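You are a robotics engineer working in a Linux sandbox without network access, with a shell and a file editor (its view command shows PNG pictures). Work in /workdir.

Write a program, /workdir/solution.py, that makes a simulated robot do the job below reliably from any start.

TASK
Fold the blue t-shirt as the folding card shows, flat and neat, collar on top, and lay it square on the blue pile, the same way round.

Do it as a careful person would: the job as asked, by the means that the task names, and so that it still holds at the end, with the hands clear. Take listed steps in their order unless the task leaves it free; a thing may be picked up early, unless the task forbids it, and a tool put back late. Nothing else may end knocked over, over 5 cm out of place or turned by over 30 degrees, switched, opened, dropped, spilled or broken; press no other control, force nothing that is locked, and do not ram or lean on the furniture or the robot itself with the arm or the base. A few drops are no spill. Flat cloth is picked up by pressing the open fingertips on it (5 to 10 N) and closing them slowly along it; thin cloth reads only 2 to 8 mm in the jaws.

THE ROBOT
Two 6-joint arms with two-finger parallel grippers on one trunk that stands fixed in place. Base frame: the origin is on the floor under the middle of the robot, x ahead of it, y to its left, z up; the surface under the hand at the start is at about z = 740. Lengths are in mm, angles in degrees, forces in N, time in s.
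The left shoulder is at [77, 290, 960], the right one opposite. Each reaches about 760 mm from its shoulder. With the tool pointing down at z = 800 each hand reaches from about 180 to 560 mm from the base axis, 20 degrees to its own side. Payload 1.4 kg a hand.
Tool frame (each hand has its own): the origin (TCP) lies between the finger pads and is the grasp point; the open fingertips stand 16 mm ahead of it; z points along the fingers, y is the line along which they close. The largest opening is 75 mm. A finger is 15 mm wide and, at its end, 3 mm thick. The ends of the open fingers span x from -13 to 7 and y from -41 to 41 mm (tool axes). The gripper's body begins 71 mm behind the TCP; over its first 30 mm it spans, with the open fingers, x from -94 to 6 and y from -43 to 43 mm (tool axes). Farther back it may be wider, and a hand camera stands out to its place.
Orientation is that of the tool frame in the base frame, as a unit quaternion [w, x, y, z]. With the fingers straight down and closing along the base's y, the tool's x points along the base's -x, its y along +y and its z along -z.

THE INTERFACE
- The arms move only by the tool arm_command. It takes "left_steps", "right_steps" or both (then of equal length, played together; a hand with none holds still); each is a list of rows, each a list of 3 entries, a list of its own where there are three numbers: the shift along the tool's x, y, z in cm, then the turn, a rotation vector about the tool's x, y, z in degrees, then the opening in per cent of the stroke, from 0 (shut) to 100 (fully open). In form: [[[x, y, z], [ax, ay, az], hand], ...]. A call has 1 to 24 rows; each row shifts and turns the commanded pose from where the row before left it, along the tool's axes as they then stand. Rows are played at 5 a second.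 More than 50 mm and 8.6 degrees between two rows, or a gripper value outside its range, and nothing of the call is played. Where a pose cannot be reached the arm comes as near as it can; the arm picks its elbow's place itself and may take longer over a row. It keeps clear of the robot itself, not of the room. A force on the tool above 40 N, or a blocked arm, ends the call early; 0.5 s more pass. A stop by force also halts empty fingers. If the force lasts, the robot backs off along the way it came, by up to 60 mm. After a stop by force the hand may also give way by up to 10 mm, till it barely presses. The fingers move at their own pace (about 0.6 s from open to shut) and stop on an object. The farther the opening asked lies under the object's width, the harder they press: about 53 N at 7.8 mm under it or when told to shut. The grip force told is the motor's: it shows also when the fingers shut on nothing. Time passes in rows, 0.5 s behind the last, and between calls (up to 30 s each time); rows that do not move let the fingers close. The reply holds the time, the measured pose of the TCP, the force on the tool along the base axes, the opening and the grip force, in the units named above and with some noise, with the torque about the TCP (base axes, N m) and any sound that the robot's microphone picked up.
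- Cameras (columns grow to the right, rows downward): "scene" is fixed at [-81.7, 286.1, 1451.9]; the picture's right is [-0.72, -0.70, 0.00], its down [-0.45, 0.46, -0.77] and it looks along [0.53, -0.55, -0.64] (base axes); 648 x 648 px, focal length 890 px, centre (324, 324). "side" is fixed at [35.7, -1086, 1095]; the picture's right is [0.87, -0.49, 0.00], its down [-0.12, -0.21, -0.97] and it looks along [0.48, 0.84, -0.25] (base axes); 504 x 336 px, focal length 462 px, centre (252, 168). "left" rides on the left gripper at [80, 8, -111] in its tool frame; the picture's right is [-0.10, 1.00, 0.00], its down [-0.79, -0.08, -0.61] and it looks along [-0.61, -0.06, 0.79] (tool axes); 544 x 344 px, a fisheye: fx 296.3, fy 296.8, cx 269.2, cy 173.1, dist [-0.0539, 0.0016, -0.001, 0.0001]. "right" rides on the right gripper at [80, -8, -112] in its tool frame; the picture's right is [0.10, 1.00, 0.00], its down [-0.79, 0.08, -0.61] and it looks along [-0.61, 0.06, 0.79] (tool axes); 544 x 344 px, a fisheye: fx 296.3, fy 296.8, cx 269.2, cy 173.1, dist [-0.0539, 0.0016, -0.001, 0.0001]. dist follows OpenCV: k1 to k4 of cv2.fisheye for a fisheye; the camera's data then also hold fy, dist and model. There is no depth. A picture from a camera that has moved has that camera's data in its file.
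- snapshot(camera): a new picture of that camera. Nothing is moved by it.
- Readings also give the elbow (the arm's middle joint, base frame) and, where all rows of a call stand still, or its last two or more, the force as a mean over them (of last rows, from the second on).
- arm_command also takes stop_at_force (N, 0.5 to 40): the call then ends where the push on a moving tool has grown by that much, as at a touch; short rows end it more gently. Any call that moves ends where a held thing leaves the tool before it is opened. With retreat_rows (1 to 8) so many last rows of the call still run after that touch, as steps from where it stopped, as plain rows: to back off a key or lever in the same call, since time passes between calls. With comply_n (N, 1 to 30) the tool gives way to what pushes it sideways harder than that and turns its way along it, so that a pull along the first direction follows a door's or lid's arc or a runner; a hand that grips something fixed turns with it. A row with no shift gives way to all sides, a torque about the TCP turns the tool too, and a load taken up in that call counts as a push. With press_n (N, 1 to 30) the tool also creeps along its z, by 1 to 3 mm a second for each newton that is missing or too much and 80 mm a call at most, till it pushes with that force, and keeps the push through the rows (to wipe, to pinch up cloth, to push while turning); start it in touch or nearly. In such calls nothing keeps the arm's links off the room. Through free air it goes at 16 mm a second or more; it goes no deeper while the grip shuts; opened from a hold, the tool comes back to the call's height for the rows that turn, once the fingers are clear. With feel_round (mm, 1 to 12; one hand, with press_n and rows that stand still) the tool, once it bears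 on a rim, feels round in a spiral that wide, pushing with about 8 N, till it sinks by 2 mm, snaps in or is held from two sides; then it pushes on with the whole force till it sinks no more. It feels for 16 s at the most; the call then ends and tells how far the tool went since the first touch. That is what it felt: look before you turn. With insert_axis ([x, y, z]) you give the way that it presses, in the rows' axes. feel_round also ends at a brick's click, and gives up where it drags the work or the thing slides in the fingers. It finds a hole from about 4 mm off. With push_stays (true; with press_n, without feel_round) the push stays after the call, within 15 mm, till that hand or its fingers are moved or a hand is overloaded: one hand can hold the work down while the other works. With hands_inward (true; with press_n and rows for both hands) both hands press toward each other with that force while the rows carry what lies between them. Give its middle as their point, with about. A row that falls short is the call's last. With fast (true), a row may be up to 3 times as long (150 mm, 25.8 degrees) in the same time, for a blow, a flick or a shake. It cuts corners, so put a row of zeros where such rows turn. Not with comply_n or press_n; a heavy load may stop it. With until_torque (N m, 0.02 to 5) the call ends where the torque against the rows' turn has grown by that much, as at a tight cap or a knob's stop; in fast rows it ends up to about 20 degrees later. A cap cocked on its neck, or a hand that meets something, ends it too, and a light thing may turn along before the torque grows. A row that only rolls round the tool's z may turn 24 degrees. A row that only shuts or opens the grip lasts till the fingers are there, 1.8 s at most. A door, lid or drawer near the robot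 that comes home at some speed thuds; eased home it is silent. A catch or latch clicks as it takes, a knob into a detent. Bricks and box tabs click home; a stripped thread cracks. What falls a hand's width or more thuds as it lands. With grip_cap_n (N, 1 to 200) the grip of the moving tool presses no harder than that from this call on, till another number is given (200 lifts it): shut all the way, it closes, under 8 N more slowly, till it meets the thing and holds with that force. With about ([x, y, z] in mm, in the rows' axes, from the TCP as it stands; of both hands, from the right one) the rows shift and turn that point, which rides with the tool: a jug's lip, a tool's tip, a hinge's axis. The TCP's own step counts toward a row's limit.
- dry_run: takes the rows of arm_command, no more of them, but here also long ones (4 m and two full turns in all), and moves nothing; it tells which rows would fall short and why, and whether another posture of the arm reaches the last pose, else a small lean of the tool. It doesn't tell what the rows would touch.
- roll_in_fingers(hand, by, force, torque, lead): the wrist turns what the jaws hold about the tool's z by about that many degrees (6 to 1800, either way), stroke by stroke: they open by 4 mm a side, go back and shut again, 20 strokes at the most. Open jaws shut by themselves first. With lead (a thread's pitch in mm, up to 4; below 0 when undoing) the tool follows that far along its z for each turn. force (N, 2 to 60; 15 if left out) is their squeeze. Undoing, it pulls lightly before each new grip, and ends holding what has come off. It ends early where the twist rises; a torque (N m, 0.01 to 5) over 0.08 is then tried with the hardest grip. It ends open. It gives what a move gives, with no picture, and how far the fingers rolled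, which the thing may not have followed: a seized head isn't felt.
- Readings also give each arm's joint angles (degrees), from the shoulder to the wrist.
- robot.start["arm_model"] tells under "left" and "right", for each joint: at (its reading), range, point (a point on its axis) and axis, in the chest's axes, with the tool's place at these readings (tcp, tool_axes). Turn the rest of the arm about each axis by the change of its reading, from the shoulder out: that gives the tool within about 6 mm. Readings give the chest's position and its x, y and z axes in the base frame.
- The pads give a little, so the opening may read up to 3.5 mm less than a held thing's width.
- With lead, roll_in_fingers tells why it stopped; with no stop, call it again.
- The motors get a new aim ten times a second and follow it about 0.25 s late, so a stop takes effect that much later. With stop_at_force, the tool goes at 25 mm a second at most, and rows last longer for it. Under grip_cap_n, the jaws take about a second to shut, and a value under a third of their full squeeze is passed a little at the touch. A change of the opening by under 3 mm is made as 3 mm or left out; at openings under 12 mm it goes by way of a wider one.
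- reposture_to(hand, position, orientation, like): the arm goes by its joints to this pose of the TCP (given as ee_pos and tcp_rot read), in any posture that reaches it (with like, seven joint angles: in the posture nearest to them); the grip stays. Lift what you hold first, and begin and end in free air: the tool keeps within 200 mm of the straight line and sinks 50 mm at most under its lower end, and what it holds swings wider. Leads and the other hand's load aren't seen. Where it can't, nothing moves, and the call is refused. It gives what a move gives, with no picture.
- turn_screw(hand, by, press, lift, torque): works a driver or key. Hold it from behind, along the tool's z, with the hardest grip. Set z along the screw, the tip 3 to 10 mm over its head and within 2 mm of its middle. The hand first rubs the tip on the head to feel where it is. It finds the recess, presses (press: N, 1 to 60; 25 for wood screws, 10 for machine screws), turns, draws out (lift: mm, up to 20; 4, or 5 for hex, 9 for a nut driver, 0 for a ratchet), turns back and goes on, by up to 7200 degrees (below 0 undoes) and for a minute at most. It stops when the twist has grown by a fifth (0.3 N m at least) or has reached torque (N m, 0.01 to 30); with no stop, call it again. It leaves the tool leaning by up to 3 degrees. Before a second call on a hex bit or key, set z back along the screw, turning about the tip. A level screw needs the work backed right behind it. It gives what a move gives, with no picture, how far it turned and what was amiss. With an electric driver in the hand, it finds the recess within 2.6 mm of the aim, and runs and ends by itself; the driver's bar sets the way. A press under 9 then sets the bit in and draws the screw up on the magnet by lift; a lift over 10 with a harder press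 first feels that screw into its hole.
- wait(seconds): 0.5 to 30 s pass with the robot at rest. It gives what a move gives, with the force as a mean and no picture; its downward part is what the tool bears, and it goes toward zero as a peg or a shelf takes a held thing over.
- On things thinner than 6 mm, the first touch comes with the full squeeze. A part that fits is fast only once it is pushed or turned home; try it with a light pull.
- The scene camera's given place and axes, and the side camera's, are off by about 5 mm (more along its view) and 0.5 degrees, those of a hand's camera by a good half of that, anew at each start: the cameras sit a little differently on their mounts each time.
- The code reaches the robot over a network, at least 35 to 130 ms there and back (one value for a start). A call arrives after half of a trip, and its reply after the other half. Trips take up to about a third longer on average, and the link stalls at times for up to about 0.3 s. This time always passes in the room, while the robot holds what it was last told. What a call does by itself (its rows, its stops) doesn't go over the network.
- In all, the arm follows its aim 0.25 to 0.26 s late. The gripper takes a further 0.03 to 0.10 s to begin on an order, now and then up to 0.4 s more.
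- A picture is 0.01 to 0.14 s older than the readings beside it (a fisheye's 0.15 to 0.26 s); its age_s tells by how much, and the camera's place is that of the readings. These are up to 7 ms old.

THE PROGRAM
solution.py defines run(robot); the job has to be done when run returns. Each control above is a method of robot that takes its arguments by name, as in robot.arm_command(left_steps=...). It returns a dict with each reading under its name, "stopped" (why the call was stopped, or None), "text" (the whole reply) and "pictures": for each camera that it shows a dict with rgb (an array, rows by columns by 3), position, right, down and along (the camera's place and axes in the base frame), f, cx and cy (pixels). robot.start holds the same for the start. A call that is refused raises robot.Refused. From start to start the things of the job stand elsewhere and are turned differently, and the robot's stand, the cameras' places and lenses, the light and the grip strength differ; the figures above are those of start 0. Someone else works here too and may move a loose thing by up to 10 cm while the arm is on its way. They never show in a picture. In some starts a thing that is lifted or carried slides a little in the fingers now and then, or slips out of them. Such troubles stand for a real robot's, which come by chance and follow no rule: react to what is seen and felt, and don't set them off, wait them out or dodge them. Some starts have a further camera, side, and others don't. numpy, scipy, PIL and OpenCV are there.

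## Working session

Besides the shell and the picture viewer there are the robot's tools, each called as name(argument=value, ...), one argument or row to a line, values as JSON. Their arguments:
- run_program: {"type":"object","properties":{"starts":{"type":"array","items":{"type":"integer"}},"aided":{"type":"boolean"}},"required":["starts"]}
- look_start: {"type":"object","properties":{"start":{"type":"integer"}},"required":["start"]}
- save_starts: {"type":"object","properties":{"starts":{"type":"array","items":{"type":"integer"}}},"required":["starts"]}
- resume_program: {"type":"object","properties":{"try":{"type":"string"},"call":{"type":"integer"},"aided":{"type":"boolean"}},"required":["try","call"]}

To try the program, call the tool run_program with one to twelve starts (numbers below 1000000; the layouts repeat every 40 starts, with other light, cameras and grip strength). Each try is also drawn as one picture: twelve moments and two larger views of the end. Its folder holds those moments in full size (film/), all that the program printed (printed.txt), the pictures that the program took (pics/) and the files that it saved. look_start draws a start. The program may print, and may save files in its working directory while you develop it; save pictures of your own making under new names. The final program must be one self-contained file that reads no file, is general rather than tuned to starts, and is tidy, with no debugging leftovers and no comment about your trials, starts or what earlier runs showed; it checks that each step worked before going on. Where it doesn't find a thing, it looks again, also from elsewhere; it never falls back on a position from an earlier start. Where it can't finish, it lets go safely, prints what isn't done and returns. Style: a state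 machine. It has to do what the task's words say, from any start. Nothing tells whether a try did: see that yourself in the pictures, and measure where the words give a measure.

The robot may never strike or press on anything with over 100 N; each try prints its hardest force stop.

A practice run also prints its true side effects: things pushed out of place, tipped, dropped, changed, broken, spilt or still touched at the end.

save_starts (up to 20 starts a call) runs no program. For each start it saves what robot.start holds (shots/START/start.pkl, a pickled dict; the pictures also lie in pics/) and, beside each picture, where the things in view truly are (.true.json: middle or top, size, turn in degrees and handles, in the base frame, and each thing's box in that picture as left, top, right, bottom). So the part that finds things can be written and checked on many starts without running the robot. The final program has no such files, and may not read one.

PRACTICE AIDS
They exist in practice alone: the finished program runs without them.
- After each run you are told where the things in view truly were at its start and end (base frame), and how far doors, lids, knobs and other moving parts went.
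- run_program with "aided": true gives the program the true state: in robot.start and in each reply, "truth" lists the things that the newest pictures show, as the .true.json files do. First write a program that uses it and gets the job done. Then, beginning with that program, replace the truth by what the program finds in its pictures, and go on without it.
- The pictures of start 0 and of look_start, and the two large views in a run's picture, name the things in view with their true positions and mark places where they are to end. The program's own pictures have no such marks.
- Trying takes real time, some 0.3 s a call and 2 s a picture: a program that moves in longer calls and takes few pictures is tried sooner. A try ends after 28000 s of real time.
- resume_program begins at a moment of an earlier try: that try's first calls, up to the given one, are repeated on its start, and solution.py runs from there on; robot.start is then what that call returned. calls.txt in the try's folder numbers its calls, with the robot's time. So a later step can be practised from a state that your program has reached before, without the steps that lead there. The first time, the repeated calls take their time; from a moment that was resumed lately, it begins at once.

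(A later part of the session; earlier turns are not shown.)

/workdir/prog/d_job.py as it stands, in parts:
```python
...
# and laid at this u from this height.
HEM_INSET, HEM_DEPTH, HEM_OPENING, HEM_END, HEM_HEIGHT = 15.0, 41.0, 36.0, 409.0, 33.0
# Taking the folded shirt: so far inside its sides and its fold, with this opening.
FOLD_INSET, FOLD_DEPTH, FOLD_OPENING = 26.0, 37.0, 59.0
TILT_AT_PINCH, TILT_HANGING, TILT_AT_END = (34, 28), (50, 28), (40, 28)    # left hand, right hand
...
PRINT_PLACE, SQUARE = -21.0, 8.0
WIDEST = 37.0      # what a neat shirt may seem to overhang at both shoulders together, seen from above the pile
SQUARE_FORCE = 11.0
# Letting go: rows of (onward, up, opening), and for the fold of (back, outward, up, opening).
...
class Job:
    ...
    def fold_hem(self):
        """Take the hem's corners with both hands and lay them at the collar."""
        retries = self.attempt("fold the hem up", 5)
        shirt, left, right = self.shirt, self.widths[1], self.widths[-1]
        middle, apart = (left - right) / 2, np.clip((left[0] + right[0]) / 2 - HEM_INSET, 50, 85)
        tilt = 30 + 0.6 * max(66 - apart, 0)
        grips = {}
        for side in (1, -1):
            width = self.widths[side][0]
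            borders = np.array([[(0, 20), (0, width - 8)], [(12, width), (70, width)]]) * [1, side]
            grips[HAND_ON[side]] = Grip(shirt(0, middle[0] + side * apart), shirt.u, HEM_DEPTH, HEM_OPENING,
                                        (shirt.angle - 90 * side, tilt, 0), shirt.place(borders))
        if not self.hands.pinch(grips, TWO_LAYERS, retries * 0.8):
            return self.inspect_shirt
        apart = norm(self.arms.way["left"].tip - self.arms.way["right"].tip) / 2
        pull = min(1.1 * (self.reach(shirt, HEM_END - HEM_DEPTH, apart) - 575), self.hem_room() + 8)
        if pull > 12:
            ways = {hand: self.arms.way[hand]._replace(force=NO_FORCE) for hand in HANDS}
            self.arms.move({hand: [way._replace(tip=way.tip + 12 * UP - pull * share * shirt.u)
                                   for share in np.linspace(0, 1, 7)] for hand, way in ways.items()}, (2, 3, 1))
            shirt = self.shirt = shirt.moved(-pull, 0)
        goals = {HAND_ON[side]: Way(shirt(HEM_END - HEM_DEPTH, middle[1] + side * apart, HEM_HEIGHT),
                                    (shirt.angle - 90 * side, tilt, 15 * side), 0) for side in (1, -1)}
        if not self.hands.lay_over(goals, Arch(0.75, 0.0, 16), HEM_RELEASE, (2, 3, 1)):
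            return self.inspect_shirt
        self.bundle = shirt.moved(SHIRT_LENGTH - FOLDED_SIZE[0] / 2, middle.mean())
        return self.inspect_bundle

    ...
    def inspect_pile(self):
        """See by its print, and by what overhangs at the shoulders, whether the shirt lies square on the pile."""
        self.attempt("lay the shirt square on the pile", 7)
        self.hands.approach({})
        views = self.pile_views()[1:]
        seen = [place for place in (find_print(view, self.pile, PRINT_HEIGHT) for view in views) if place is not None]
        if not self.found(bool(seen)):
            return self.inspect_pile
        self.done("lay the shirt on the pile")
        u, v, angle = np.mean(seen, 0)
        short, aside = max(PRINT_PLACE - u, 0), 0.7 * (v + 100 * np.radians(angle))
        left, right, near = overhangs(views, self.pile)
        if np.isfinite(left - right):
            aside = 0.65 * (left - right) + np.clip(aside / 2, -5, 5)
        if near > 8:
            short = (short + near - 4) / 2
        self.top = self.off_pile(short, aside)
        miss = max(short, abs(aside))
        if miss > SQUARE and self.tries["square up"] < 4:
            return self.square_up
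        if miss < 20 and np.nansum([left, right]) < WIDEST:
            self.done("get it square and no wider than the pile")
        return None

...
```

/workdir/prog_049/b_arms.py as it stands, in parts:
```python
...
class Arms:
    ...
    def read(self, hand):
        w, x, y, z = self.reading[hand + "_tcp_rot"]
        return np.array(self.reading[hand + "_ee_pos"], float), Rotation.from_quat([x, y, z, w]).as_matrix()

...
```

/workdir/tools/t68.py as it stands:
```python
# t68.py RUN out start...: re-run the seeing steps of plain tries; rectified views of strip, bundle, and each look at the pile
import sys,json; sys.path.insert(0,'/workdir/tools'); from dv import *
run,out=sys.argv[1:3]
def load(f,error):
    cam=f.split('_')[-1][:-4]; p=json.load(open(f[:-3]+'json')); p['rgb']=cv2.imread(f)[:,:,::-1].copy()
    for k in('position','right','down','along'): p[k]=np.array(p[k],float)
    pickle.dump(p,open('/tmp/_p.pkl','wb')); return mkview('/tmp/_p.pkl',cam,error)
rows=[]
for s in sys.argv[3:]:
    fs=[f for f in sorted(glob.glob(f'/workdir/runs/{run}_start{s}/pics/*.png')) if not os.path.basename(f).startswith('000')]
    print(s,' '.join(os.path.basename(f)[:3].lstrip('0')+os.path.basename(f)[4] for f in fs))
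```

run_program(
  starts=[707050,332995,430856,86792,685277,210641,747403,813117,815560,690822,824074,424573],
)

```text
start 707050: the program ran to its end; ended at 239 s after 123 calls; force stops 0; side effects: none; picture: runs/049_start707050/film.png
truly, at the start (base frame, mm): blue t-shirt middle [427.0, -73.0, 742.0], its own corners (two of the hem, then the upper outer ends) [[230.0, -279.0, 742.0], [169.0, 48.0, 742.0], [493.0, 196.0, 743.0], [586.0, -300.0, 743.0]], the middle of its top edge [626.0, -36.0, 742.0], 100% lying open; folded blue t-shirt middle [341.0, -436.0, 792.0], turned -83.0 degrees; folded blue t-shirt middle [354.0, -431.0, 771.0], turned -82.0 degrees; folded blue t-shirt middle [347.0, -428.0, 750.0], turned -84.0 degrees
truly, at the end (base frame, mm): blue t-shirt middle [307.0, -435.0, 819.0], its own corners (two of the hem, then the upper outer ends) [[382.0, -372.0, 804.0], [394.0, -469.0, 807.0], [326.0, -364.0, 822.0], [364.0, -486.0, 826.0]], the middle of its top edge [422.0, -423.0, 804.0], 25% lying open; folded blue t-shirt middle [341.0, -436.0, 792.0], turned -83.0 degrees; folded blue t-shirt middle [354.0, -431.0, 771.0], turned -82.0 degrees; folded blue t-shirt middle [347.0, -428.0, 750.0], turned -84.0 degrees; grey tote middle [596.0, 550.0, 777.0], turned 0.0 degrees; folding card middle [622.0, -564.0, 873.0], turned -87.0 degrees
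The shirt is folded and on the pile.

start 332995: the program ran to its end; ended at 267 s after 161 calls; force stops 0; side effects: none; picture: runs/049_start332995/film.png
truly, at the start (base frame, mm): blue t-shirt middle [555.0, 94.0, 742.0], its own corners (two of the hem, then the upper outer ends) [[319.0, -66.0, 742.0], [328.0, 267.0, 742.0], [677.0, 343.0, 743.0], [663.0, -162.0, 743.0]], the middle of its top edge [758.0, 88.0, 742.0], 100% lying open; folded blue t-shirt middle [390.0, -273.0, 792.0], turned -89.0 degrees; folded blue t-shirt middle [403.0, -273.0, 771.0], turned -88.0 degrees; folded blue t-shirt middle [394.0, -269.0, 750.0], turned -90.0 degrees
truly, at the end (base frame, mm): blue t-shirt middle [389.0, -273.0, 816.0], its own corners (two of the hem, then the upper outer ends) [[471.0, -180.0, 803.0], [472.0, -290.0, 805.0], [428.0, -202.0, 816.0], [435.0, -344.0, 816.0]], the middle of its top edge [501.0, -295.0, 808.0], 27% lying open; folded blue t-shirt middle [390.0, -273.0, 792.0], turned -89.0 degrees; folded blue t-shirt middle [403.0, -273.0, 771.0], turned -88.0 degrees; folded blue t-shirt middle [394.0, -269.0, 750.0], turned -90.0 degrees
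The shirt is folded and on the pile.

start 430856: the program ran to its end; ended at 230 s after 125 calls; force stops 0; side effects: none; picture: runs/049_start430856/film.png
truly, at the start (base frame, mm): blue t-shirt middle [505.0, -29.0, 742.0], its own corners (two of the hem, then the upper outer ends) [[283.0, -208.0, 742.0], [264.0, 124.0, 742.0], [605.0, 230.0, 743.0], [634.0, -274.0, 743.0]], the middle of its top edge [708.0, -17.0, 742.0], 100% lying open; folded blue t-shirt middle [401.0, -421.0, 792.0], turned -94.0 degrees; folded blue t-shirt middle [411.0, -426.0, 771.0], turned -93.0 degrees; folded blue t-shirt middle [405.0, -422.0, 750.0], turned -96.0 degrees
truly, at the end (base frame, mm): blue t-shirt middle [390.0, -422.0, 816.0], its own corners (two of the hem, then the upper outer ends) [[469.0, -362.0, 807.0], [463.0, -445.0, 809.0], [451.0, -379.0, 820.0], [439.0, -481.0, 821.0]], the middle of its top edge [494.0, -429.0, 808.0], 24% lying open; folded blue t-shirt middle [401.0, -421.0, 792.0], turned -94.0 degrees; folded blue t-shirt middle [411.0, -426.0, 771.0], turned -93.0 degrees; folded blue t-shirt middle [405.0, -422.0, 750.0], turned -96.0 degrees
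The shirt is folded and on the pile.

start 86792: the program ran to its end; ended at 262 s after 138 calls; force stops 0; side effects: none; picture: runs/049_start86792/film.png
truly, at the start (base frame, mm): blue t-shirt middle [536.0, 72.0, 742.0], its own corners (two of the hem, then the upper outer ends) [[332.0, -127.0, 742.0], [282.0, 202.0, 742.0], [612.0, 338.0, 743.0], [687.0, -161.0, 743.0]], the middle of its top edge [737.0, 102.0, 742.0], 100% lying open; folded blue t-shirt middle [420.0, -295.0, 792.0], turned -108.0 degrees; folded blue t-shirt middle [428.0, -303.0, 771.0], turned -107.0 degrees; folded blue t-shirt middle [424.0, -294.0, 750.0], turned -110.0 degrees
truly, at the end (base frame, mm): blue t-shirt middle [411.0, -293.0, 815.0], its own corners (two of the hem, then the upper outer ends) [[496.0, -240.0, 809.0], [473.0, -363.0, 810.0], [468.0, -280.0, 807.0], [446.0, -350.0, 815.0]], the middle of its top edge [532.0, -315.0, 804.0], 28% lying open; folded blue t-shirt middle [420.0, -296.0, 792.0], turned -108.0 degrees; folded blue t-shirt middle [428.0, -303.0, 771.0], turned -107.0 degrees; folded blue t-shirt middle [424.0, -294.0, 750.0], turned -110.0 degrees
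The shirt is folded and on the pile.

start 685277: the program ran to its end; ended at 230 s after 132 calls; force stops 0; side effects: none; picture: runs/049_start685277/film.png
truly, at the start (base frame, mm): blue t-shirt middle [499.0, 69.0, 742.0], its own corners (two of the hem, then the upper outer ends) [[280.0, -113.0, 742.0], [256.0, 219.0, 742.0], [596.0, 329.0, 743.0], [632.0, -174.0, 743.0]], the middle of its top edge [701.0, 84.0, 742.0], 100% lying open; folded blue t-shirt middle [379.0, -378.0, 792.0], turned -87.0 degrees; folded blue t-shirt middle [392.0, -376.0, 771.0], turned -86.0 degrees; folded blue t-shirt middle [386.0, -373.0, 750.0], turned -88.0 degrees
truly, at the end (base frame, mm): blue t-shirt middle [367.0, -381.0, 816.0], its own corners (two of the hem, then the upper outer ends) [[426.0, -294.0, 811.0], [441.0, -429.0, 826.0], [417.0, -332.0, 819.0], [417.0, -423.0, 822.0]], the middle of its top edge [477.0, -399.0, 804.0], 27% lying open; folded blue t-shirt middle [379.0, -378.0, 792.0], turned -87.0 degrees; folded blue t-shirt middle [392.0, -376.0, 771.0], turned -86.0 degrees; folded blue t-shirt middle [386.0, -373.0, 750.0], turned -88.0 degrees
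The shirt is folded and on the pile.

start 210641: the program ran to its end; ended at 252 s after 148 calls; force stops 0; side effects: none; picture: runs/049_start210641/film.png
truly, at the start (base frame, mm): blue t-shirt middle [561.0, 158.0, 742.0], its own corners (two of the hem, then the upper outer ends) [[331.0, -11.0, 742.0], [328.0, 322.0, 742.0], [674.0, 411.0, 743.0], [678.0, -94.0, 743.0]], the middle of its top edge [764.0, 160.0, 742.0], 100% lying open; folded blue t-shirt middle [428.0, -342.0, 792.0], turned -94.0 degrees; folded blue t-shirt middle [438.0, -346.0, 771.0], turned -92.0 degrees; folded blue t-shirt middle [432.0, -342.0, 750.0], turned -95.0 degrees
truly, at the end (base frame, mm): blue t-shirt middle [427.0, -342.0, 816.0], its own corners (two of the hem, then the upper outer ends) [[509.0, -300.0, 809.0], [509.0, -403.0, 811.0], [478.0, -287.0, 813.0], [463.0, -404.0, 820.0]], the middle of its top edge [540.0, -341.0, 804.0], 26% lying open; folded blue t-shirt middle [428.0, -341.0, 792.0], turned -94.0 degrees; folded blue t-shirt middle [438.0, -346.0, 771.0], turned -93.0 degrees; folded blue t-shirt middle [432.0, -342.0, 750.0], turned -95.0 degrees
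The shirt is folded and on the pile.

start 747403: the program ran to its end; ended at 246 s after 124 calls; force stops 0; side effects: none; picture: runs/049_start747403/film.png
truly, at the start (base frame, mm): blue t-shirt middle [425.0, 40.0, 742.0], its own corners (two of the hem, then the upper outer ends) [[196.0, -131.0, 742.0], [191.0, 202.0, 742.0], [534.0, 293.0, 742.0], [544.0, -210.0, 743.0]], the middle of its top edge [628.0, 43.0, 742.0], 100% lying open; folded blue t-shirt middle [378.0, -363.0, 792.0], turned -109.0 degrees; folded blue t-shirt middle [386.0, -370.0, 771.0], turned -107.0 degrees; folded blue t-shirt middle [382.0, -361.0, 750.0], turned -110.0 degrees
truly, at the end (base frame, mm): blue t-shirt middle [370.0, -363.0, 818.0], its own corners (two of the hem, then the upper outer ends) [[464.0, -346.0, 808.0], [435.0, -437.0, 822.0], [425.0, -337.0, 822.0], [407.0, -434.0, 831.0]], the middle of its top edge [477.0, -398.0, 804.0], 26% lying open; folded blue t-shirt middle [378.0, -363.0, 792.0], turned -108.0 degrees; folded blue t-shirt middle [386.0, -370.0, 771.0], turned -107.0 degrees; folded blue t-shirt middle [382.0, -361.0, 750.0], turned -110.0 degrees; folding card middle [691.0, -445.0, 873.0], turned -81.0 degrees
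The shirt is folded and on the pile.

start 813117: the program ran to its end; ended at 281 s after 174 calls; force stops 0; side effects: none; picture: runs/049_start813117/film.png
truly, at the start (base frame, mm): blue t-shirt middle [499.0, 69.0, 742.0], its own corners (two of the hem, then the upper outer ends) [[280.0, -113.0, 742.0], [256.0, 219.0, 742.0], [596.0, 329.0, 743.0], [632.0, -174.0, 743.0]], the middle of its top edge [701.0, 84.0, 742.0], 100% lying open; folded blue t-shirt middle [379.0, -378.0, 792.0], turned -87.0 degrees; folded blue t-shirt middle [392.0, -376.0, 771.0], turned -86.0 degrees; folded blue t-shirt middle [386.0, -373.0, 750.0], turned -88.0 degrees
truly, at the end (base frame, mm): blue t-shirt middle [363.0, -372.0, 816.0], its own corners (two of the hem, then the upper outer ends) [[433.0, -304.0, 804.0], [463.0, -416.0, 812.0], [412.0, -309.0, 820.0], [418.0, -420.0, 823.0]], the middle of its top edge [474.0, -363.0, 804.0], 25% lying open; folded blue t-shirt middle [380.0, -378.0, 792.0], turned -87.0 degrees; folded blue t-shirt middle [392.0, -376.0, 771.0], turned -86.0 degrees; folded blue t-shirt middle [386.0, -373.0, 750.0], turned -88.0 degrees
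The shirt is folded and on the pile.

start 815560: the program ran to its end; ended at 208 s after 111 calls; force stops 0; side effects: none; picture: runs/049_start815560/film.png
truly, at the start (base frame, mm): blue t-shirt middle [465.0, -4.0, 742.0], its own corners (two of the hem, then the upper outer ends) [[268.0, -211.0, 742.0], [207.0, 117.0, 742.0], [531.0, 265.0, 743.0], [625.0, -231.0, 743.0]], the middle of its top edge [664.0, 34.0, 742.0], 100% lying open; folded blue t-shirt middle [312.0, -438.0, 792.0], turned -84.0 degrees; folded blue t-shirt middle [324.0, -433.0, 771.0], turned -83.0 degrees; folded blue t-shirt middle [318.0, -431.0, 750.0], turned -85.0 degrees
truly, at the end (base frame, mm): blue t-shirt middle [294.0, -440.0, 817.0], its own corners (two of the hem, then the upper outer ends) [[359.0, -357.0, 806.0], [392.0, -453.0, 814.0], [329.0, -370.0, 821.0], [363.0, -492.0, 826.0]], the middle of its top edge [406.0, -428.0, 806.0], 25% lying open; folded blue t-shirt middle [312.0, -438.0, 792.0], turned -84.0 degrees; folded blue t-shirt middle [324.0, -433.0, 771.0], turned -83.0 degrees; folded blue t-shirt middle [318.0, -431.0, 750.0], turned -85.0 degrees; folding card middle [608.0, -539.0, 873.0], turned -100.0 degrees; grey tote middle [596.0, 600.0, 777.0], turned 0.0 degrees
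The shirt is folded and on the pile.

start 690822: the program ran to its end; ended at 260 s after 142 calls; force stops 0; side effects: none; picture: runs/049_start690822/film.png
truly, at the start (base frame, mm): blue t-shirt middle [470.0, 10.0, 742.0], its own corners (two of the hem, then the upper outer ends) [[279.0, -202.0, 742.0], [209.0, 124.0, 742.0], [529.0, 281.0, 743.0], [635.0, -212.0, 743.0]], the middle of its top edge [668.0, 53.0, 742.0], 100% lying open; folded blue t-shirt middle [364.0, -456.0, 792.0], turned -109.0 degrees; folded blue t-shirt middle [371.0, -463.0, 771.0], turned -108.0 degrees; folded blue t-shirt middle [367.0, -454.0, 750.0], turned -111.0 degrees
truly, at the end (base frame, mm): blue t-shirt middle [336.0, -449.0, 816.0], its own corners (two of the hem, then the upper outer ends) [[412.0, -407.0, 805.0], [392.0, -527.0, 807.0], [390.0, -402.0, 825.0], [387.0, -481.0, 819.0]], the middle of its top edge [451.0, -478.0, 804.0], 27% lying open; folded blue t-shirt middle [364.0, -456.0, 792.0], turned -109.0 degrees; folded blue t-shirt middle [372.0, -463.0, 771.0], turned -108.0 degrees; folded blue t-shirt middle [367.0, -454.0, 750.0], turned -111.0 degrees; folding card middle [698.0, -430.0, 873.0], turned -85.0 degrees; grey tote middle [596.0, 600.0, 777.0], turned 0.0 degrees
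The shirt is folded and on the pile.

start 824074: the program ran to its end; ended at 259 s after 135 calls; force stops 0; side effects: none; picture: runs/049_start824074/film.png
truly, at the start (base frame, mm): blue t-shirt middle [436.0, 66.0, 742.0], its own corners (two of the hem, then the upper outer ends) [[203.0, -99.0, 742.0], [206.0, 234.0, 742.0], [553.0, 317.0, 743.0], [549.0, -188.0, 743.0]], the middle of its top edge [639.0, 64.0, 742.0], 100% lying open; folded blue t-shirt middle [301.0, -439.0, 792.0], turned -93.0 degrees; folded blue t-shirt middle [311.0, -443.0, 771.0], turned -92.0 degrees; folded blue t-shirt middle [305.0, -439.0, 750.0], turned -94.0 degrees
truly, at the end (base frame, mm): blue t-shirt middle [288.0, -440.0, 817.0], its own corners (two of the hem, then the upper outer ends) [[369.0, -404.0, 804.0], [363.0, -489.0, 813.0], [341.0, -382.0, 819.0], [344.0, -496.0, 823.0]], the middle of its top edge [401.0, -433.0, 805.0], 25% lying open; folded blue t-shirt middle [301.0, -439.0, 792.0], turned -93.0 degrees; folded blue t-shirt middle [311.0, -443.0, 771.0], turned -92.0 degrees; folded blue t-shirt middle [305.0, -439.0, 750.0], turned -94.0 degrees; folding card middle [652.0, -481.0, 873.0], turned -79.0 degrees
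The shirt is folded and on the pile.

start 424573: the program ran to its end; ended at 209 s after 113 calls; force stops 0; side effects: none; picture: runs/049_start424573/film.png
truly, at the start (base frame, mm): blue t-shirt middle [474.0, 47.0, 742.0], its own corners (two of the hem, then the upper outer ends) [[229.0, -98.0, 742.0], [258.0, 234.0, 742.0], [611.0, 288.0, 743.0], [566.0, -214.0, 743.0]], the middle of its top edge [676.0, 29.0, 742.0], 100% lying open; folded blue t-shirt middle [400.0, -386.0, 792.0], turned -107.0 degrees; folded blue t-shirt middle [408.0, -394.0, 771.0], turned -106.0 degrees; folded blue t-shirt middle [403.0, -385.0, 750.0], turned -109.0 degrees
truly, at the end (base frame, mm): blue t-shirt middle [387.0, -377.0, 817.0], its own corners (two of the hem, then the upper outer ends) [[478.0, -360.0, 808.0], [451.0, -442.0, 810.0], [436.0, -349.0, 814.0], [447.0, -431.0, 825.0]], the middle of its top edge [498.0, -401.0, 804.0], 28% lying open; folded blue t-shirt middle [400.0, -386.0, 792.0], turned -107.0 degrees; folded blue t-shirt middle [408.0, -394.0, 771.0], turned -106.0 degrees; folded blue t-shirt middle [403.0, -385.0, 750.0], turned -109.0 degrees
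The shirt is folded and on the pile.
```

```bash
cd /workdir; cat > v/t049.txt <<'E'
707050 341 -436 -83 422 -423 804
332995 390 -273 -89 501 -295 808
430856 401 -421 -94 494 -429 808
86792 420 -296 -108 532 -315 804
685277 379 -378 -87 477 -399 804
210641 428 -341 -94 540 -341 804
747403 378 -363 -108 477 -398 804
813117 380 -378 -87 474 -363 804
815560 312 -438 -84 406 -428 806
690822 364 -456 -109 451 -478 804
824074 301 -439 -93 401 -433 805
424573 400 -386 -107 498 -401 804
E
python3 tools/plain.py 049 v/t049.txt v/p49.png
```

```text
707050 neck [82.  3.] outline: left 107 right -93 near -129 far 101 view off [2. 1. 1.]
332995 neck [111. -24.] outline: left 118 right -92 near -126 far 120 view off [-15. -13.   0.]
430856 neck [93. -1.] outline: left 95 right -94 near -124 far 113 view off [-11.  -7.   1.]
86792 neck [112.  17.] outline: left 99 right -92 near -127 far 130 view off [ -9. -14.  -0.]
685277 neck [ 97. -26.] outline: left 105 right -107 near -127 far 112 view off [2. 5. 1.]
210641 neck [112.   8.] outline: left 94 right -101 near -124 far 122 view off [ 7. -1.  2.]
747403 neck [105.  -3.] outline: left 89 right -96 near -128 far 118 view off [-4.  2.  1.]
813117 neck [95. 10.] outline: left 107 right -89 near -126 far 112 view off [-2.  5.  1.]
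815560 neck [95.  0.] outline: left 108 right -91 near -120 far 114 view off [ -5. -15.   1.]
690822 neck [89.  8.] outline: left 97 right -98 near -139 far 117 view off [-4.  4.  1.]
824074 neck [100.  11.] outline: left 96 right -93 near -115 far 118 view off [-9. -4.  1.]
424573 neck [98. 14.] outline: left 108 right -91 near -124 far 113 view off [-12. -17.   1.]
```

View /workdir/v/p49.png

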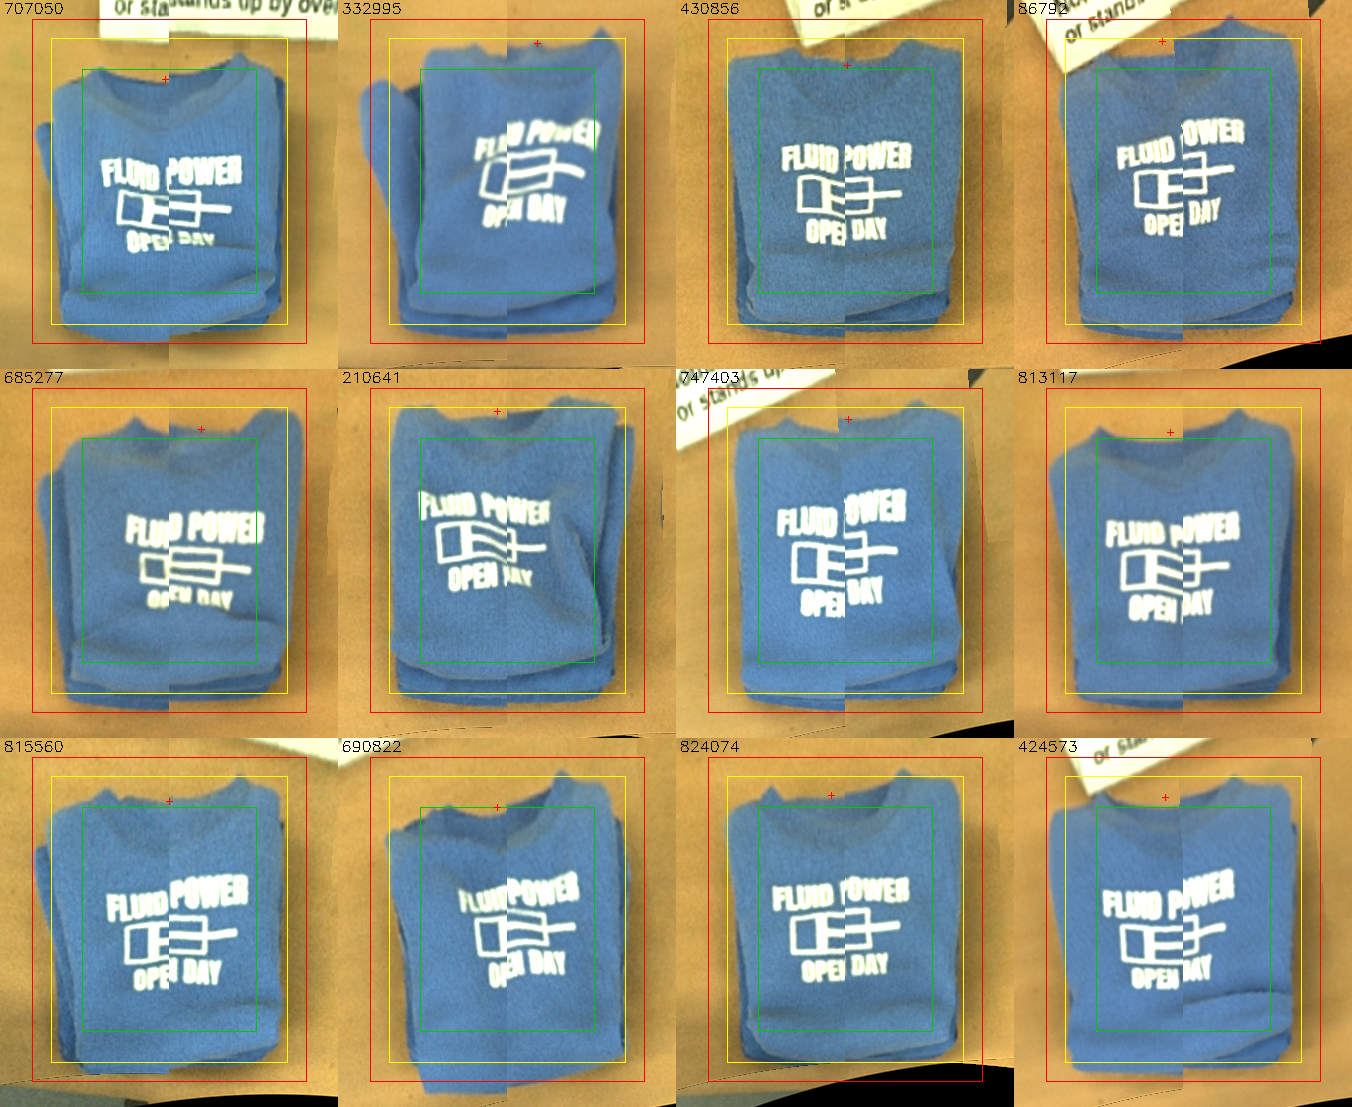

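```bash
cd /workdir; cat > tools/t75.py <<'E'
import re,glob,sys,numpy as np
N=lambda s:np.array([float(x) for x in re.findall(r'-?\d+\.?\d*|nan',s.replace('np.float64','').replace('array',''))])
D=[]
for r in '036 037 038 039 040 045'.split():
  for f in sorted(glob.glob(f'/workdir/runs/{r}_start*/log.txt')):
    L=open(f).read().split('\n')
    try: g=lambda k,i=-1:N([l for l in L if l.startswith(' T '+k)][i]); b0,b,h,la=g('inspect_bundle',0),g('inspect_bundle'),g('hang'),g('lay')
    except IndexError: continue
    sp=lambda t,s=1:s*((t[1]+t[4])/2-t[13]); D.append((sp(b0,-1),sp(b,-1),sp(h),sp(la),la[1]-la[13],la[13]-la[4],la[13]))
D=np.array(D); print(len(D),'first bundle, turned bundle, hang, lay, hemL-neck, neck-hemR, neck'); print(D.mean(0).round(1),np.median(D,0),D.std(0).round(1)); print(np.corrcoef(D.T)[3].round(2),'slope',np.polyfit(D[:,1],D[:,3],1).round(2)); print(np.sort(D[:,3]).round().astype(int).tolist()); print(np.sort(D[:,4])[-12:],np.sort(D[:,5])[-12:])
E
python3 tools/t75.py; python3 tools/t68.py 049 x 332995 685277 | sed 's/ .* \(\([0-9]*[lrs] \)\{22\}\)/ \1/'
```

```text
53 first bundle, turned bundle, hang, lay, hemL-neck, neck-hemR, neck
[ 3.1  1.2 -3.8  5.5 55.5 44.4 -2.2] [ 4.5 -1.  -3.5  2.5 52.  43.  -3. ] [14.5 17.3 19.7 22.7 30.6 24.2 20.6]
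[ 0.28  0.26  0.83  1.    0.87 -0.78 -0.77] slope [0.34 5.15]
[-31, -28, -27, -26, -24, -22, -20, -19, -19, -17, -16, -14, -11, -10, -9, -8, -8, -7, -7, -6, -4, -4, -4, -4, -2, 2, 2, 4, 6, 8, 8, 10, 12, 12, 12, 13, 16, 17, 20, 20, 24, 24, 28, 28, 28, 28, 28, 34, 36, 38, 40, 66, 72]
[ 75.  83.  86.  90.  91.  91.  96.  97. 101. 109. 143. 155.] [ 67.  69.  70.  71.  72.  74.  74.  76.  76.  78.  82. 104.]
332995 103s 114l 115r 116s 117s 119r 121r 125l 126r 135s 136r 141s 143r 145r 155s 157r 159r 169s 171r 173r 184s 186r 188r
685277 77l 78r 90l 91r 92s 103l 104r 105s 116l 117r 118s 128l 129r 130s 131s 133r 135r 139l 140r 148r 154s 156r 158r
```

```bash
cd /workdir; python3 - <<'E'
p='prog/d_job.py'; s=open(p).read()
def rep(a,b):
    global s
    assert s.count(a)==1,(s.count(a),a); s=s.replace(a,b)
rep('''HEM_INSET, HEM_DEPTH, HEM_OPENING, HEM_END, HEM_HEIGHT = 15.0, 41.0, 36.0, 409.0, 33.0
''','''HEM_INSET, HEM_DEPTH, HEM_OPENING, HEM_END, HEM_HEIGHT = 15.0, 41.0, 36.0, 409.0, 33.0
HEM_ASIDE = 6.0    # and so far to the left, since this half slips the other way as the shirt is laid on the pile
''')
rep('''middle[1] + side * apart, HEM_HEIGHT),''','''middle[1] + HEM_ASIDE + side * apart, HEM_HEIGHT),''')
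rep('''WIDEST = 37.0      # what a neat shirt may seem to overhang at both shoulders together, seen from above the pile
''','''# What a neat shirt may seem to overhang, seen from above the pile: at one edge, and at both shoulders together.
MOST_OVER, WIDEST = 21.0, 37.0
''')
rep('''        if miss < 20 and np.nansum([left, right]) < WIDEST:
''','''        if miss < 20 and np.nanmax([0, left, right, near]) < MOST_OVER and np.nansum([left, right]) < WIDEST:
''')
open(p,'w').write(s)
E
tools/mk.sh final; awk 'length>120' solution.py; diff prog_049/solution.py solution.py | grep '^>'; mkdir -p prog_050; cp prog/*.py solution.py prog_050/; python3 -c "
import numpy as np, solution
r=np.random.default_rng().integers(2000,1000000,10); print(r.tolist(),(r%40).tolist())"
```

```text
> HEM_ASIDE = 6.0    # and so far to the left, since this half slips the other way as the shirt is laid on the pile
> # What a neat shirt may seem to overhang, seen from above the pile: at one edge, and at both shoulders together.
> MOST_OVER, WIDEST = 21.0, 37.0
>         goals = {HAND_ON[side]: Way(shirt(HEM_END - HEM_DEPTH, middle[1] + HEM_ASIDE + side * apart, HEM_HEIGHT),
>         if miss < 20 and np.nanmax([0, left, right, near]) < MOST_OVER and np.nansum([left, right]) < WIDEST:
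[666211, 467413, 982859, 333697, 921980, 431934, 978286, 612783, 455587, 53244] [11, 13, 19, 17, 20, 14, 6, 23, 27, 4]
```

run_program(
  starts=[666211,467413,982859,333697,921980,431934,978286,612783,455587,53244],
)

```text
start 666211: the program ran to its end; ended at 228 s after 125 calls; force stops 0; side effects: none; picture: runs/050_start666211/film.png
truly, at the start (base frame, mm): blue t-shirt middle [433.0, 81.0, 742.0], its own corners (two of the hem, then the upper outer ends) [[188.0, -65.0, 742.0], [217.0, 267.0, 742.0], [569.0, 323.0, 743.0], [525.0, -180.0, 742.0]], the middle of its top edge [635.0, 64.0, 742.0], 100% lying open; folded blue t-shirt middle [308.0, -431.0, 792.0], turned -90.0 degrees; folded blue t-shirt middle [321.0, -432.0, 771.0], turned -89.0 degrees; folded blue t-shirt middle [313.0, -429.0, 750.0], turned -91.0 degrees
truly, at the end (base frame, mm): blue t-shirt middle [295.0, -429.0, 815.0], its own corners (two of the hem, then the upper outer ends) [[360.0, -361.0, 809.0], [375.0, -494.0, 817.0], [344.0, -389.0, 815.0], [359.0, -483.0, 827.0]], the middle of its top edge [408.0, -424.0, 804.0], 29% lying open; folded blue t-shirt middle [308.0, -431.0, 792.0], turned -90.0 degrees; folded blue t-shirt middle [321.0, -432.0, 771.0], turned -89.0 degrees; folded blue t-shirt middle [313.0, -429.0, 750.0], turned -91.0 degrees; folding card middle [603.0, -519.0, 873.0], turned -91.0 degrees
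Not done: get it square and no wider than the pile

start 467413: the program ran to its end; ended at 253 s after 144 calls; force stops 0; side effects: none; picture: runs/050_start467413/film.png
truly, at the start (base frame, mm): blue t-shirt middle [474.0, 47.0, 742.0], its own corners (two of the hem, then the upper outer ends) [[229.0, -98.0, 742.0], [258.0, 234.0, 742.0], [611.0, 288.0, 743.0], [566.0, -214.0, 743.0]], the middle of its top edge [676.0, 29.0, 742.0], 100% lying open; folded blue t-shirt middle [400.0, -386.0, 792.0], turned -107.0 degrees; folded blue t-shirt middle [408.0, -394.0, 771.0], turned -106.0 degrees; folded blue t-shirt middle [403.0, -385.0, 750.0], turned -109.0 degrees
truly, at the end (base frame, mm): blue t-shirt middle [387.0, -384.0, 815.0], its own corners (two of the hem, then the upper outer ends) [[477.0, -333.0, 804.0], [456.0, -451.0, 808.0], [434.0, -336.0, 815.0], [443.0, -461.0, 821.0]], the middle of its top edge [503.0, -402.0, 804.0], 27% lying open; folded blue t-shirt middle [400.0, -387.0, 792.0], turned -107.0 degrees; folded blue t-shirt middle [408.0, -394.0, 771.0], turned -106.0 degrees; folded blue t-shirt middle [403.0, -385.0, 750.0], turned -109.0 degrees
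The shirt is folded and on the pile.

start 982859: the program ran to its end; ended at 238 s after 137 calls; force stops 0; side effects: none; picture: runs/050_start982859/film.png
truly, at the start (base frame, mm): blue t-shirt middle [466.0, 70.0, 742.0], its own corners (two of the hem, then the upper outer ends) [[241.0, -105.0, 742.0], [228.0, 228.0, 742.0], [571.0, 327.0, 743.0], [589.0, -177.0, 743.0]], the middle of its top edge [669.0, 78.0, 742.0], 100% lying open; folded blue t-shirt middle [371.0, -415.0, 792.0], turned -73.0 degrees; folded blue t-shirt middle [382.0, -413.0, 771.0], turned -72.0 degrees; folded blue t-shirt middle [375.0, -408.0, 750.0], turned -74.0 degrees
truly, at the end (base frame, mm): blue t-shirt middle [358.0, -418.0, 817.0], its own corners (two of the hem, then the upper outer ends) [[412.0, -329.0, 808.0], [450.0, -413.0, 816.0], [412.0, -366.0, 809.0], [411.0, -460.0, 820.0]], the middle of its top edge [460.0, -378.0, 804.0], 25% lying open; folded blue t-shirt middle [371.0, -414.0, 792.0], turned -73.0 degrees; folded blue t-shirt middle [382.0, -413.0, 771.0], turned -72.0 degrees; folded blue t-shirt middle [375.0, -408.0, 750.0], turned -74.0 degrees; folding card middle [667.0, -413.0, 873.0], turned -90.0 degrees
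The shirt is folded and on the pile.

start 333697: the program ran to its end; ended at 267 s after 149 calls; force stops 0; side effects: none; picture: runs/050_start333697/film.png
truly, at the start (base frame, mm): blue t-shirt middle [438.0, 39.0, 742.0], its own corners (two of the hem, then the upper outer ends) [[205.0, -126.0, 742.0], [208.0, 207.0, 742.0], [555.0, 290.0, 743.0], [550.0, -215.0, 743.0]], the middle of its top edge [641.0, 37.0, 742.0], 100% lying open; folded blue t-shirt middle [318.0, -428.0, 792.0], turned -90.0 degrees; folded blue t-shirt middle [331.0, -429.0, 771.0], turned -89.0 degrees; folded blue t-shirt middle [322.0, -426.0, 750.0], turned -92.0 degrees
truly, at the end (base frame, mm): blue t-shirt middle [301.0, -431.0, 817.0], its own corners (two of the hem, then the upper outer ends) [[389.0, -390.0, 804.0], [390.0, -460.0, 812.0], [343.0, -373.0, 819.0], [355.0, -490.0, 818.0]], the middle of its top edge [411.0, -420.0, 805.0], 24% lying open; folded blue t-shirt middle [318.0, -428.0, 792.0], turned -90.0 degrees; folded blue t-shirt middle [331.0, -429.0, 771.0], turned -89.0 degrees; folded blue t-shirt middle [322.0, -426.0, 750.0], turned -92.0 degrees; folding card middle [636.0, -526.0, 873.0], turned -73.0 degrees
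The shirt is folded and on the pile.

start 921980: the program ran to its end; ended at 267 s after 146 calls; force stops 0; side effects: none; picture: runs/050_start921980/film.png
truly, at the start (base frame, mm): blue t-shirt middle [422.0, 16.0, 742.0], its own corners (two of the hem, then the upper outer ends) [[209.0, -175.0, 742.0], [174.0, 156.0, 742.0], [510.0, 279.0, 743.0], [563.0, -223.0, 743.0]], the middle of its top edge [624.0, 37.0, 742.0], 100% lying open; folded blue t-shirt middle [379.0, -488.0, 792.0], turned -102.0 degrees; folded blue t-shirt middle [388.0, -499.0, 771.0], turned -101.0 degrees; folded blue t-shirt middle [383.0, -491.0, 750.0], turned -104.0 degrees
truly, at the end (base frame, mm): blue t-shirt middle [358.0, -491.0, 815.0], its own corners (two of the hem, then the upper outer ends) [[423.0, -421.0, 808.0], [451.0, -568.0, 805.0], [406.0, -457.0, 808.0], [404.0, -538.0, 812.0]], the middle of its top edge [484.0, -508.0, 804.0], 31% lying open; folded blue t-shirt middle [379.0, -489.0, 792.0], turned -102.0 degrees; folded blue t-shirt middle [388.0, -499.0, 771.0], turned -101.0 degrees; folded blue t-shirt middle [383.0, -491.0, 750.0], turned -104.0 degrees; grey tote middle [596.0, 600.0, 777.0], turned 0.0 degrees; folding card middle [686.0, -494.0, 873.0], turned -86.0 degrees
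The shirt is folded and on the pile.

start 431934: the program ran to its end; ended at 244 s after 135 calls; force stops 0; side effects: none; picture: runs/050_start431934/film.png
truly, at the start (base frame, mm): blue t-shirt middle [513.0, 46.0, 742.0], its own corners (two of the hem, then the upper outer ends) [[333.0, -175.0, 742.0], [246.0, 146.0, 742.0], [558.0, 320.0, 743.0], [690.0, -167.0, 743.0]], the middle of its top edge [709.0, 100.0, 742.0], 100% lying open; folded blue t-shirt middle [347.0, -374.0, 792.0], turned -90.0 degrees; folded blue t-shirt middle [359.0, -375.0, 771.0], turned -89.0 degrees; folded blue t-shirt middle [351.0, -372.0, 750.0], turned -92.0 degrees
truly, at the end (base frame, mm): blue t-shirt middle [331.0, -376.0, 815.0], its own corners (two of the hem, then the upper outer ends) [[405.0, -306.0, 811.0], [432.0, -431.0, 819.0], [373.0, -331.0, 808.0], [365.0, -428.0, 816.0]], the middle of its top edge [438.0, -382.0, 812.0], 27% lying open; folded blue t-shirt middle [347.0, -374.0, 792.0], turned -90.0 degrees; folded blue t-shirt middle [359.0, -375.0, 771.0], turned -89.0 degrees; folded blue t-shirt middle [351.0, -372.0, 750.0], turned -92.0 degrees
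Not done: get it square and no wider than the pile

start 978286: the program ran to its end; ended at 265 s after 147 calls; force stops 0; side effects: none; picture: runs/050_start978286/film.png
truly, at the start (base frame, mm): blue t-shirt middle [477.0, 68.0, 742.0], its own corners (two of the hem, then the upper outer ends) [[283.0, -141.0, 742.0], [217.0, 186.0, 742.0], [540.0, 338.0, 743.0], [639.0, -157.0, 743.0]], the middle of its top edge [676.0, 108.0, 742.0], 100% lying open; folded blue t-shirt middle [351.0, -439.0, 792.0], turned -90.0 degrees; folded blue t-shirt middle [364.0, -440.0, 771.0], turned -89.0 degrees; folded blue t-shirt middle [356.0, -437.0, 750.0], turned -91.0 degrees
truly, at the end (base frame, mm): blue t-shirt middle [333.0, -442.0, 817.0], its own corners (two of the hem, then the upper outer ends) [[416.0, -415.0, 804.0], [418.0, -488.0, 812.0], [399.0, -389.0, 813.0], [395.0, -506.0, 822.0]], the middle of its top edge [448.0, -443.0, 804.0], 25% lying open; folded blue t-shirt middle [351.0, -439.0, 792.0], turned -90.0 degrees; folded blue t-shirt middle [364.0, -440.0, 771.0], turned -89.0 degrees; folded blue t-shirt middle [356.0, -437.0, 750.0], turned -91.0 degrees; folding card middle [633.0, -501.0, 873.0], turned -91.0 degrees
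The shirt is folded and on the pile.

start 612783: the program ran to its end; ended at 238 s after 134 calls; force stops 0; side effects: none; picture: runs/050_start612783/film.png
truly, at the start (base frame, mm): blue t-shirt middle [435.0, 44.0, 742.0], its own corners (two of the hem, then the upper outer ends) [[188.0, -99.0, 742.0], [221.0, 233.0, 742.0], [574.0, 284.0, 743.0], [524.0, -218.0, 743.0]], the middle of its top edge [637.0, 24.0, 742.0], 100% lying open; folded blue t-shirt middle [300.0, -420.0, 792.0], turned -84.0 degrees; folded blue t-shirt middle [313.0, -416.0, 771.0], turned -83.0 degrees; folded blue t-shirt middle [306.0, -413.0, 750.0], turned -85.0 degrees
truly, at the end (base frame, mm): blue t-shirt middle [292.0, -427.0, 817.0], its own corners (two of the hem, then the upper outer ends) [[362.0, -345.0, 808.0], [380.0, -476.0, 814.0], [353.0, -381.0, 811.0], [341.0, -472.0, 822.0]], the middle of its top edge [400.0, -408.0, 804.0], 25% lying open; folded blue t-shirt middle [300.0, -420.0, 792.0], turned -84.0 degrees; folded blue t-shirt middle [313.0, -416.0, 771.0], turned -83.0 degrees; folded blue t-shirt middle [306.0, -413.0, 750.0], turned -85.0 degrees; folding card middle [630.0, -473.0, 873.0], turned -73.0 degrees
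The shirt is folded and on the pile.

start 455587: the program ran to its end; ended at 205 s after 110 calls; force stops 0; side effects: none; picture: runs/050_start455587/film.png
truly, at the start (base frame, mm): blue t-shirt middle [481.0, -24.0, 742.0], its own corners (two of the hem, then the upper outer ends) [[245.0, -185.0, 742.0], [254.0, 148.0, 742.0], [602.0, 225.0, 743.0], [590.0, -279.0, 743.0]], the middle of its top edge [684.0, -29.0, 742.0], 100% lying open; folded blue t-shirt middle [350.0, -363.0, 792.0], turned -96.0 degrees; folded blue t-shirt middle [360.0, -369.0, 771.0], turned -95.0 degrees; folded blue t-shirt middle [354.0, -365.0, 750.0], turned -97.0 degrees
truly, at the end (base frame, mm): blue t-shirt middle [331.0, -365.0, 818.0], its own corners (two of the hem, then the upper outer ends) [[425.0, -332.0, 805.0], [421.0, -409.0, 815.0], [378.0, -307.0, 817.0], [364.0, -432.0, 826.0]], the middle of its top edge [432.0, -377.0, 810.0], 24% lying open; folded blue t-shirt middle [350.0, -363.0, 792.0], turned -96.0 degrees; folded blue t-shirt middle [360.0, -369.0, 771.0], turned -95.0 degrees; folded blue t-shirt middle [354.0, -365.0, 750.0], turned -97.0 degrees; folding card middle [656.0, -531.0, 873.0], turned -88.0 degrees
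The shirt is folded and on the pile.

start 53244: the program ran to its end; ended at 251 s after 133 calls; force stops 0; side effects: none; picture: runs/050_start53244/film.png
truly, at the start (base frame, mm): blue t-shirt middle [440.0, 89.0, 742.0], its own corners (two of the hem, then the upper outer ends) [[255.0, -129.0, 742.0], [175.0, 194.0, 742.0], [491.0, 361.0, 743.0], [612.0, -129.0, 743.0]], the middle of its top edge [637.0, 137.0, 742.0], 100% lying open; folded blue t-shirt middle [352.0, -346.0, 792.0], turned -79.0 degrees; folded blue t-shirt middle [364.0, -340.0, 771.0], turned -78.0 degrees; folded blue t-shirt middle [357.0, -336.0, 750.0], turned -81.0 degrees
truly, at the end (base frame, mm): blue t-shirt middle [336.0, -353.0, 815.0], its own corners (two of the hem, then the upper outer ends) [[403.0, -267.0, 808.0], [444.0, -383.0, 811.0], [374.0, -289.0, 815.0], [382.0, -397.0, 816.0]], the middle of its top edge [446.0, -329.0, 805.0], 27% lying open; folded blue t-shirt middle [352.0, -346.0, 792.0], turned -79.0 degrees; folded blue t-shirt middle [364.0, -340.0, 771.0], turned -78.0 degrees; folded blue t-shirt middle [357.0, -336.0, 750.0], turned -81.0 degrees; folding card middle [624.0, -477.0, 873.0], turned -92.0 degrees
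The shirt is folded and on the pile.
```

```bash
cd /workdir; cat > v/t050a.txt <<'E'
666211 308 -431 -90 408 -424 804
467413 400 -387 -107 503 -402 804
982859 371 -414 -73 460 -378 804
333697 318 -428 -90 411 -420 805
921980 379 -489 -102 484 -508 804
431934 347 -374 -90 438 -382 812
978286 351 -439 -90 448 -443 804
612783 300 -420 -84 400 -408 804
455587 350 -363 -96 432 -377 810
53244 352 -346 -79 446 -329 805
E
python3 tools/plain.py 050 v/t050a.txt v/p50.png; cmp solution.py prog_050/solution.py && echo same
```

```text
666211 neck [100.   7.] outline: left 116 right -104 near -117 far 111 view off [-14. -14.   1.]
467413 neck [103.  16.] outline: left 96 right -95 near -127 far 121 view off [-10. -11.   1.]
982859 neck [96.  8.] outline: left 102 right -100 near -124 far 109 view off [-6.  0.  1.]
333697 neck [93.  8.] outline: left 97 right -91 near -122 far 110 view off [-8. -6.  1.]
921980 neck [107.   3.] outline: left 113 right -113 near -129 far 125 view off [ 6.  2. -0.]
431934 neck [91. -8.] outline: left 110 right -104 near -122 far 124 view off [-3. -0. -0.]
978286 neck [97. -4.] outline: left 89 right -101 near -121 far 111 view off [ 5. -3.  2.]
612783 neck [101.   1.] outline: left 97 right -103 near -118 far 111 view off [ 2. -5.  2.]
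455587 neck [83. -5.] outline: left 93 right -93 near -129 far 106 view off [ 2. -3.  2.]
53244 neck [96. -1.] outline: left 104 right -100 near -120 far 117 view off [-1. -1.  2.]
same
```

View /workdir/v/p50.png

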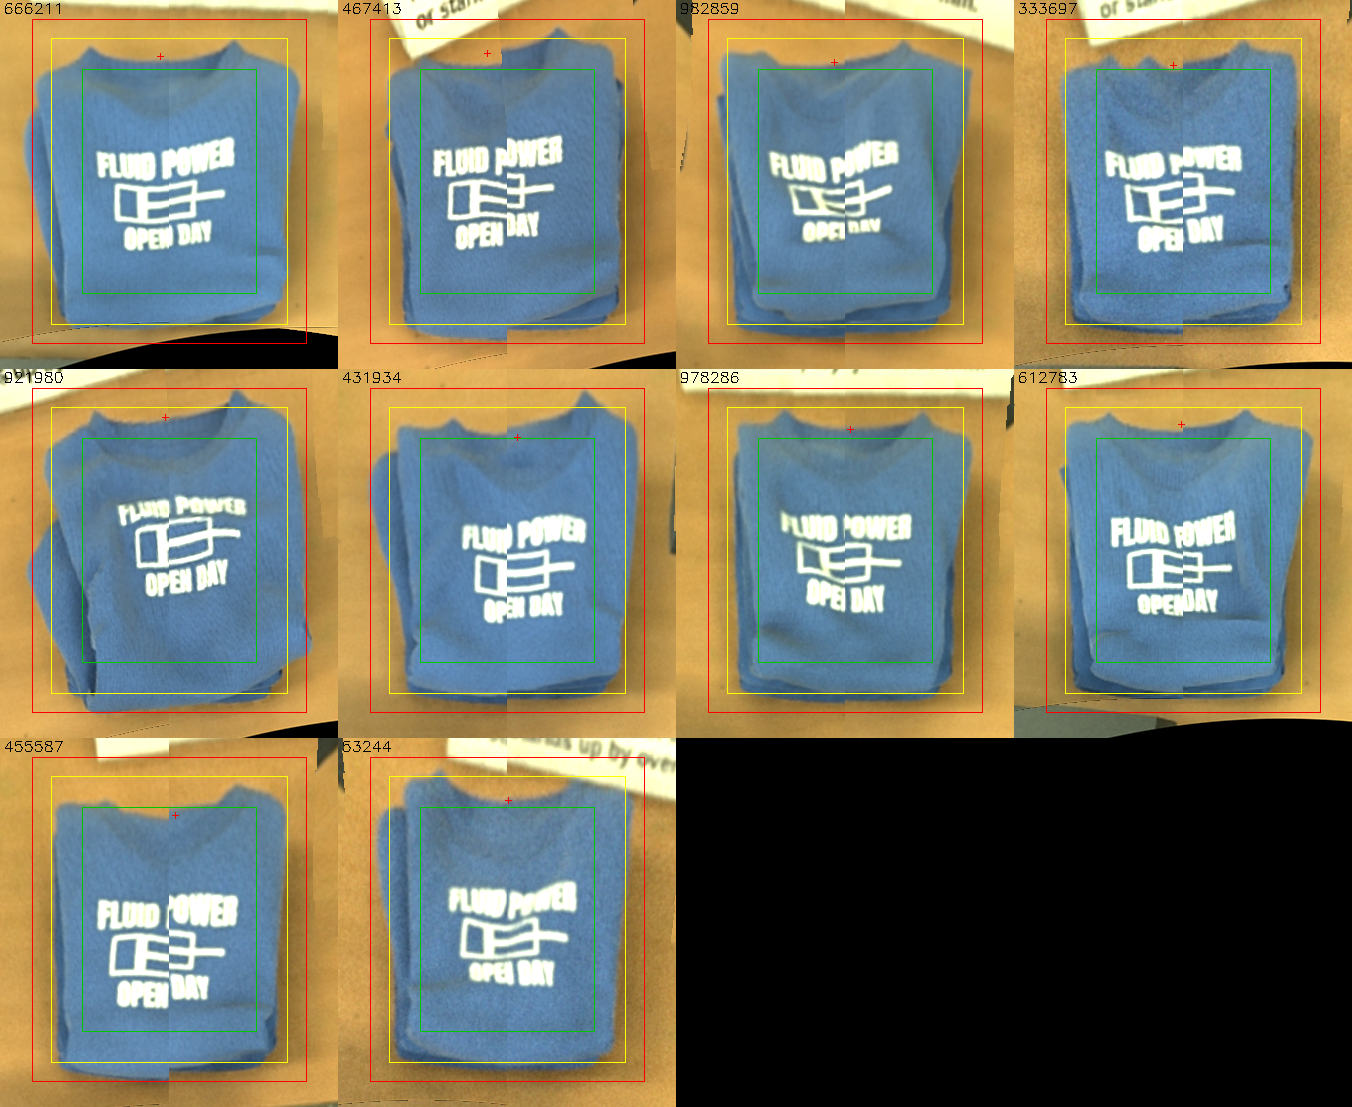

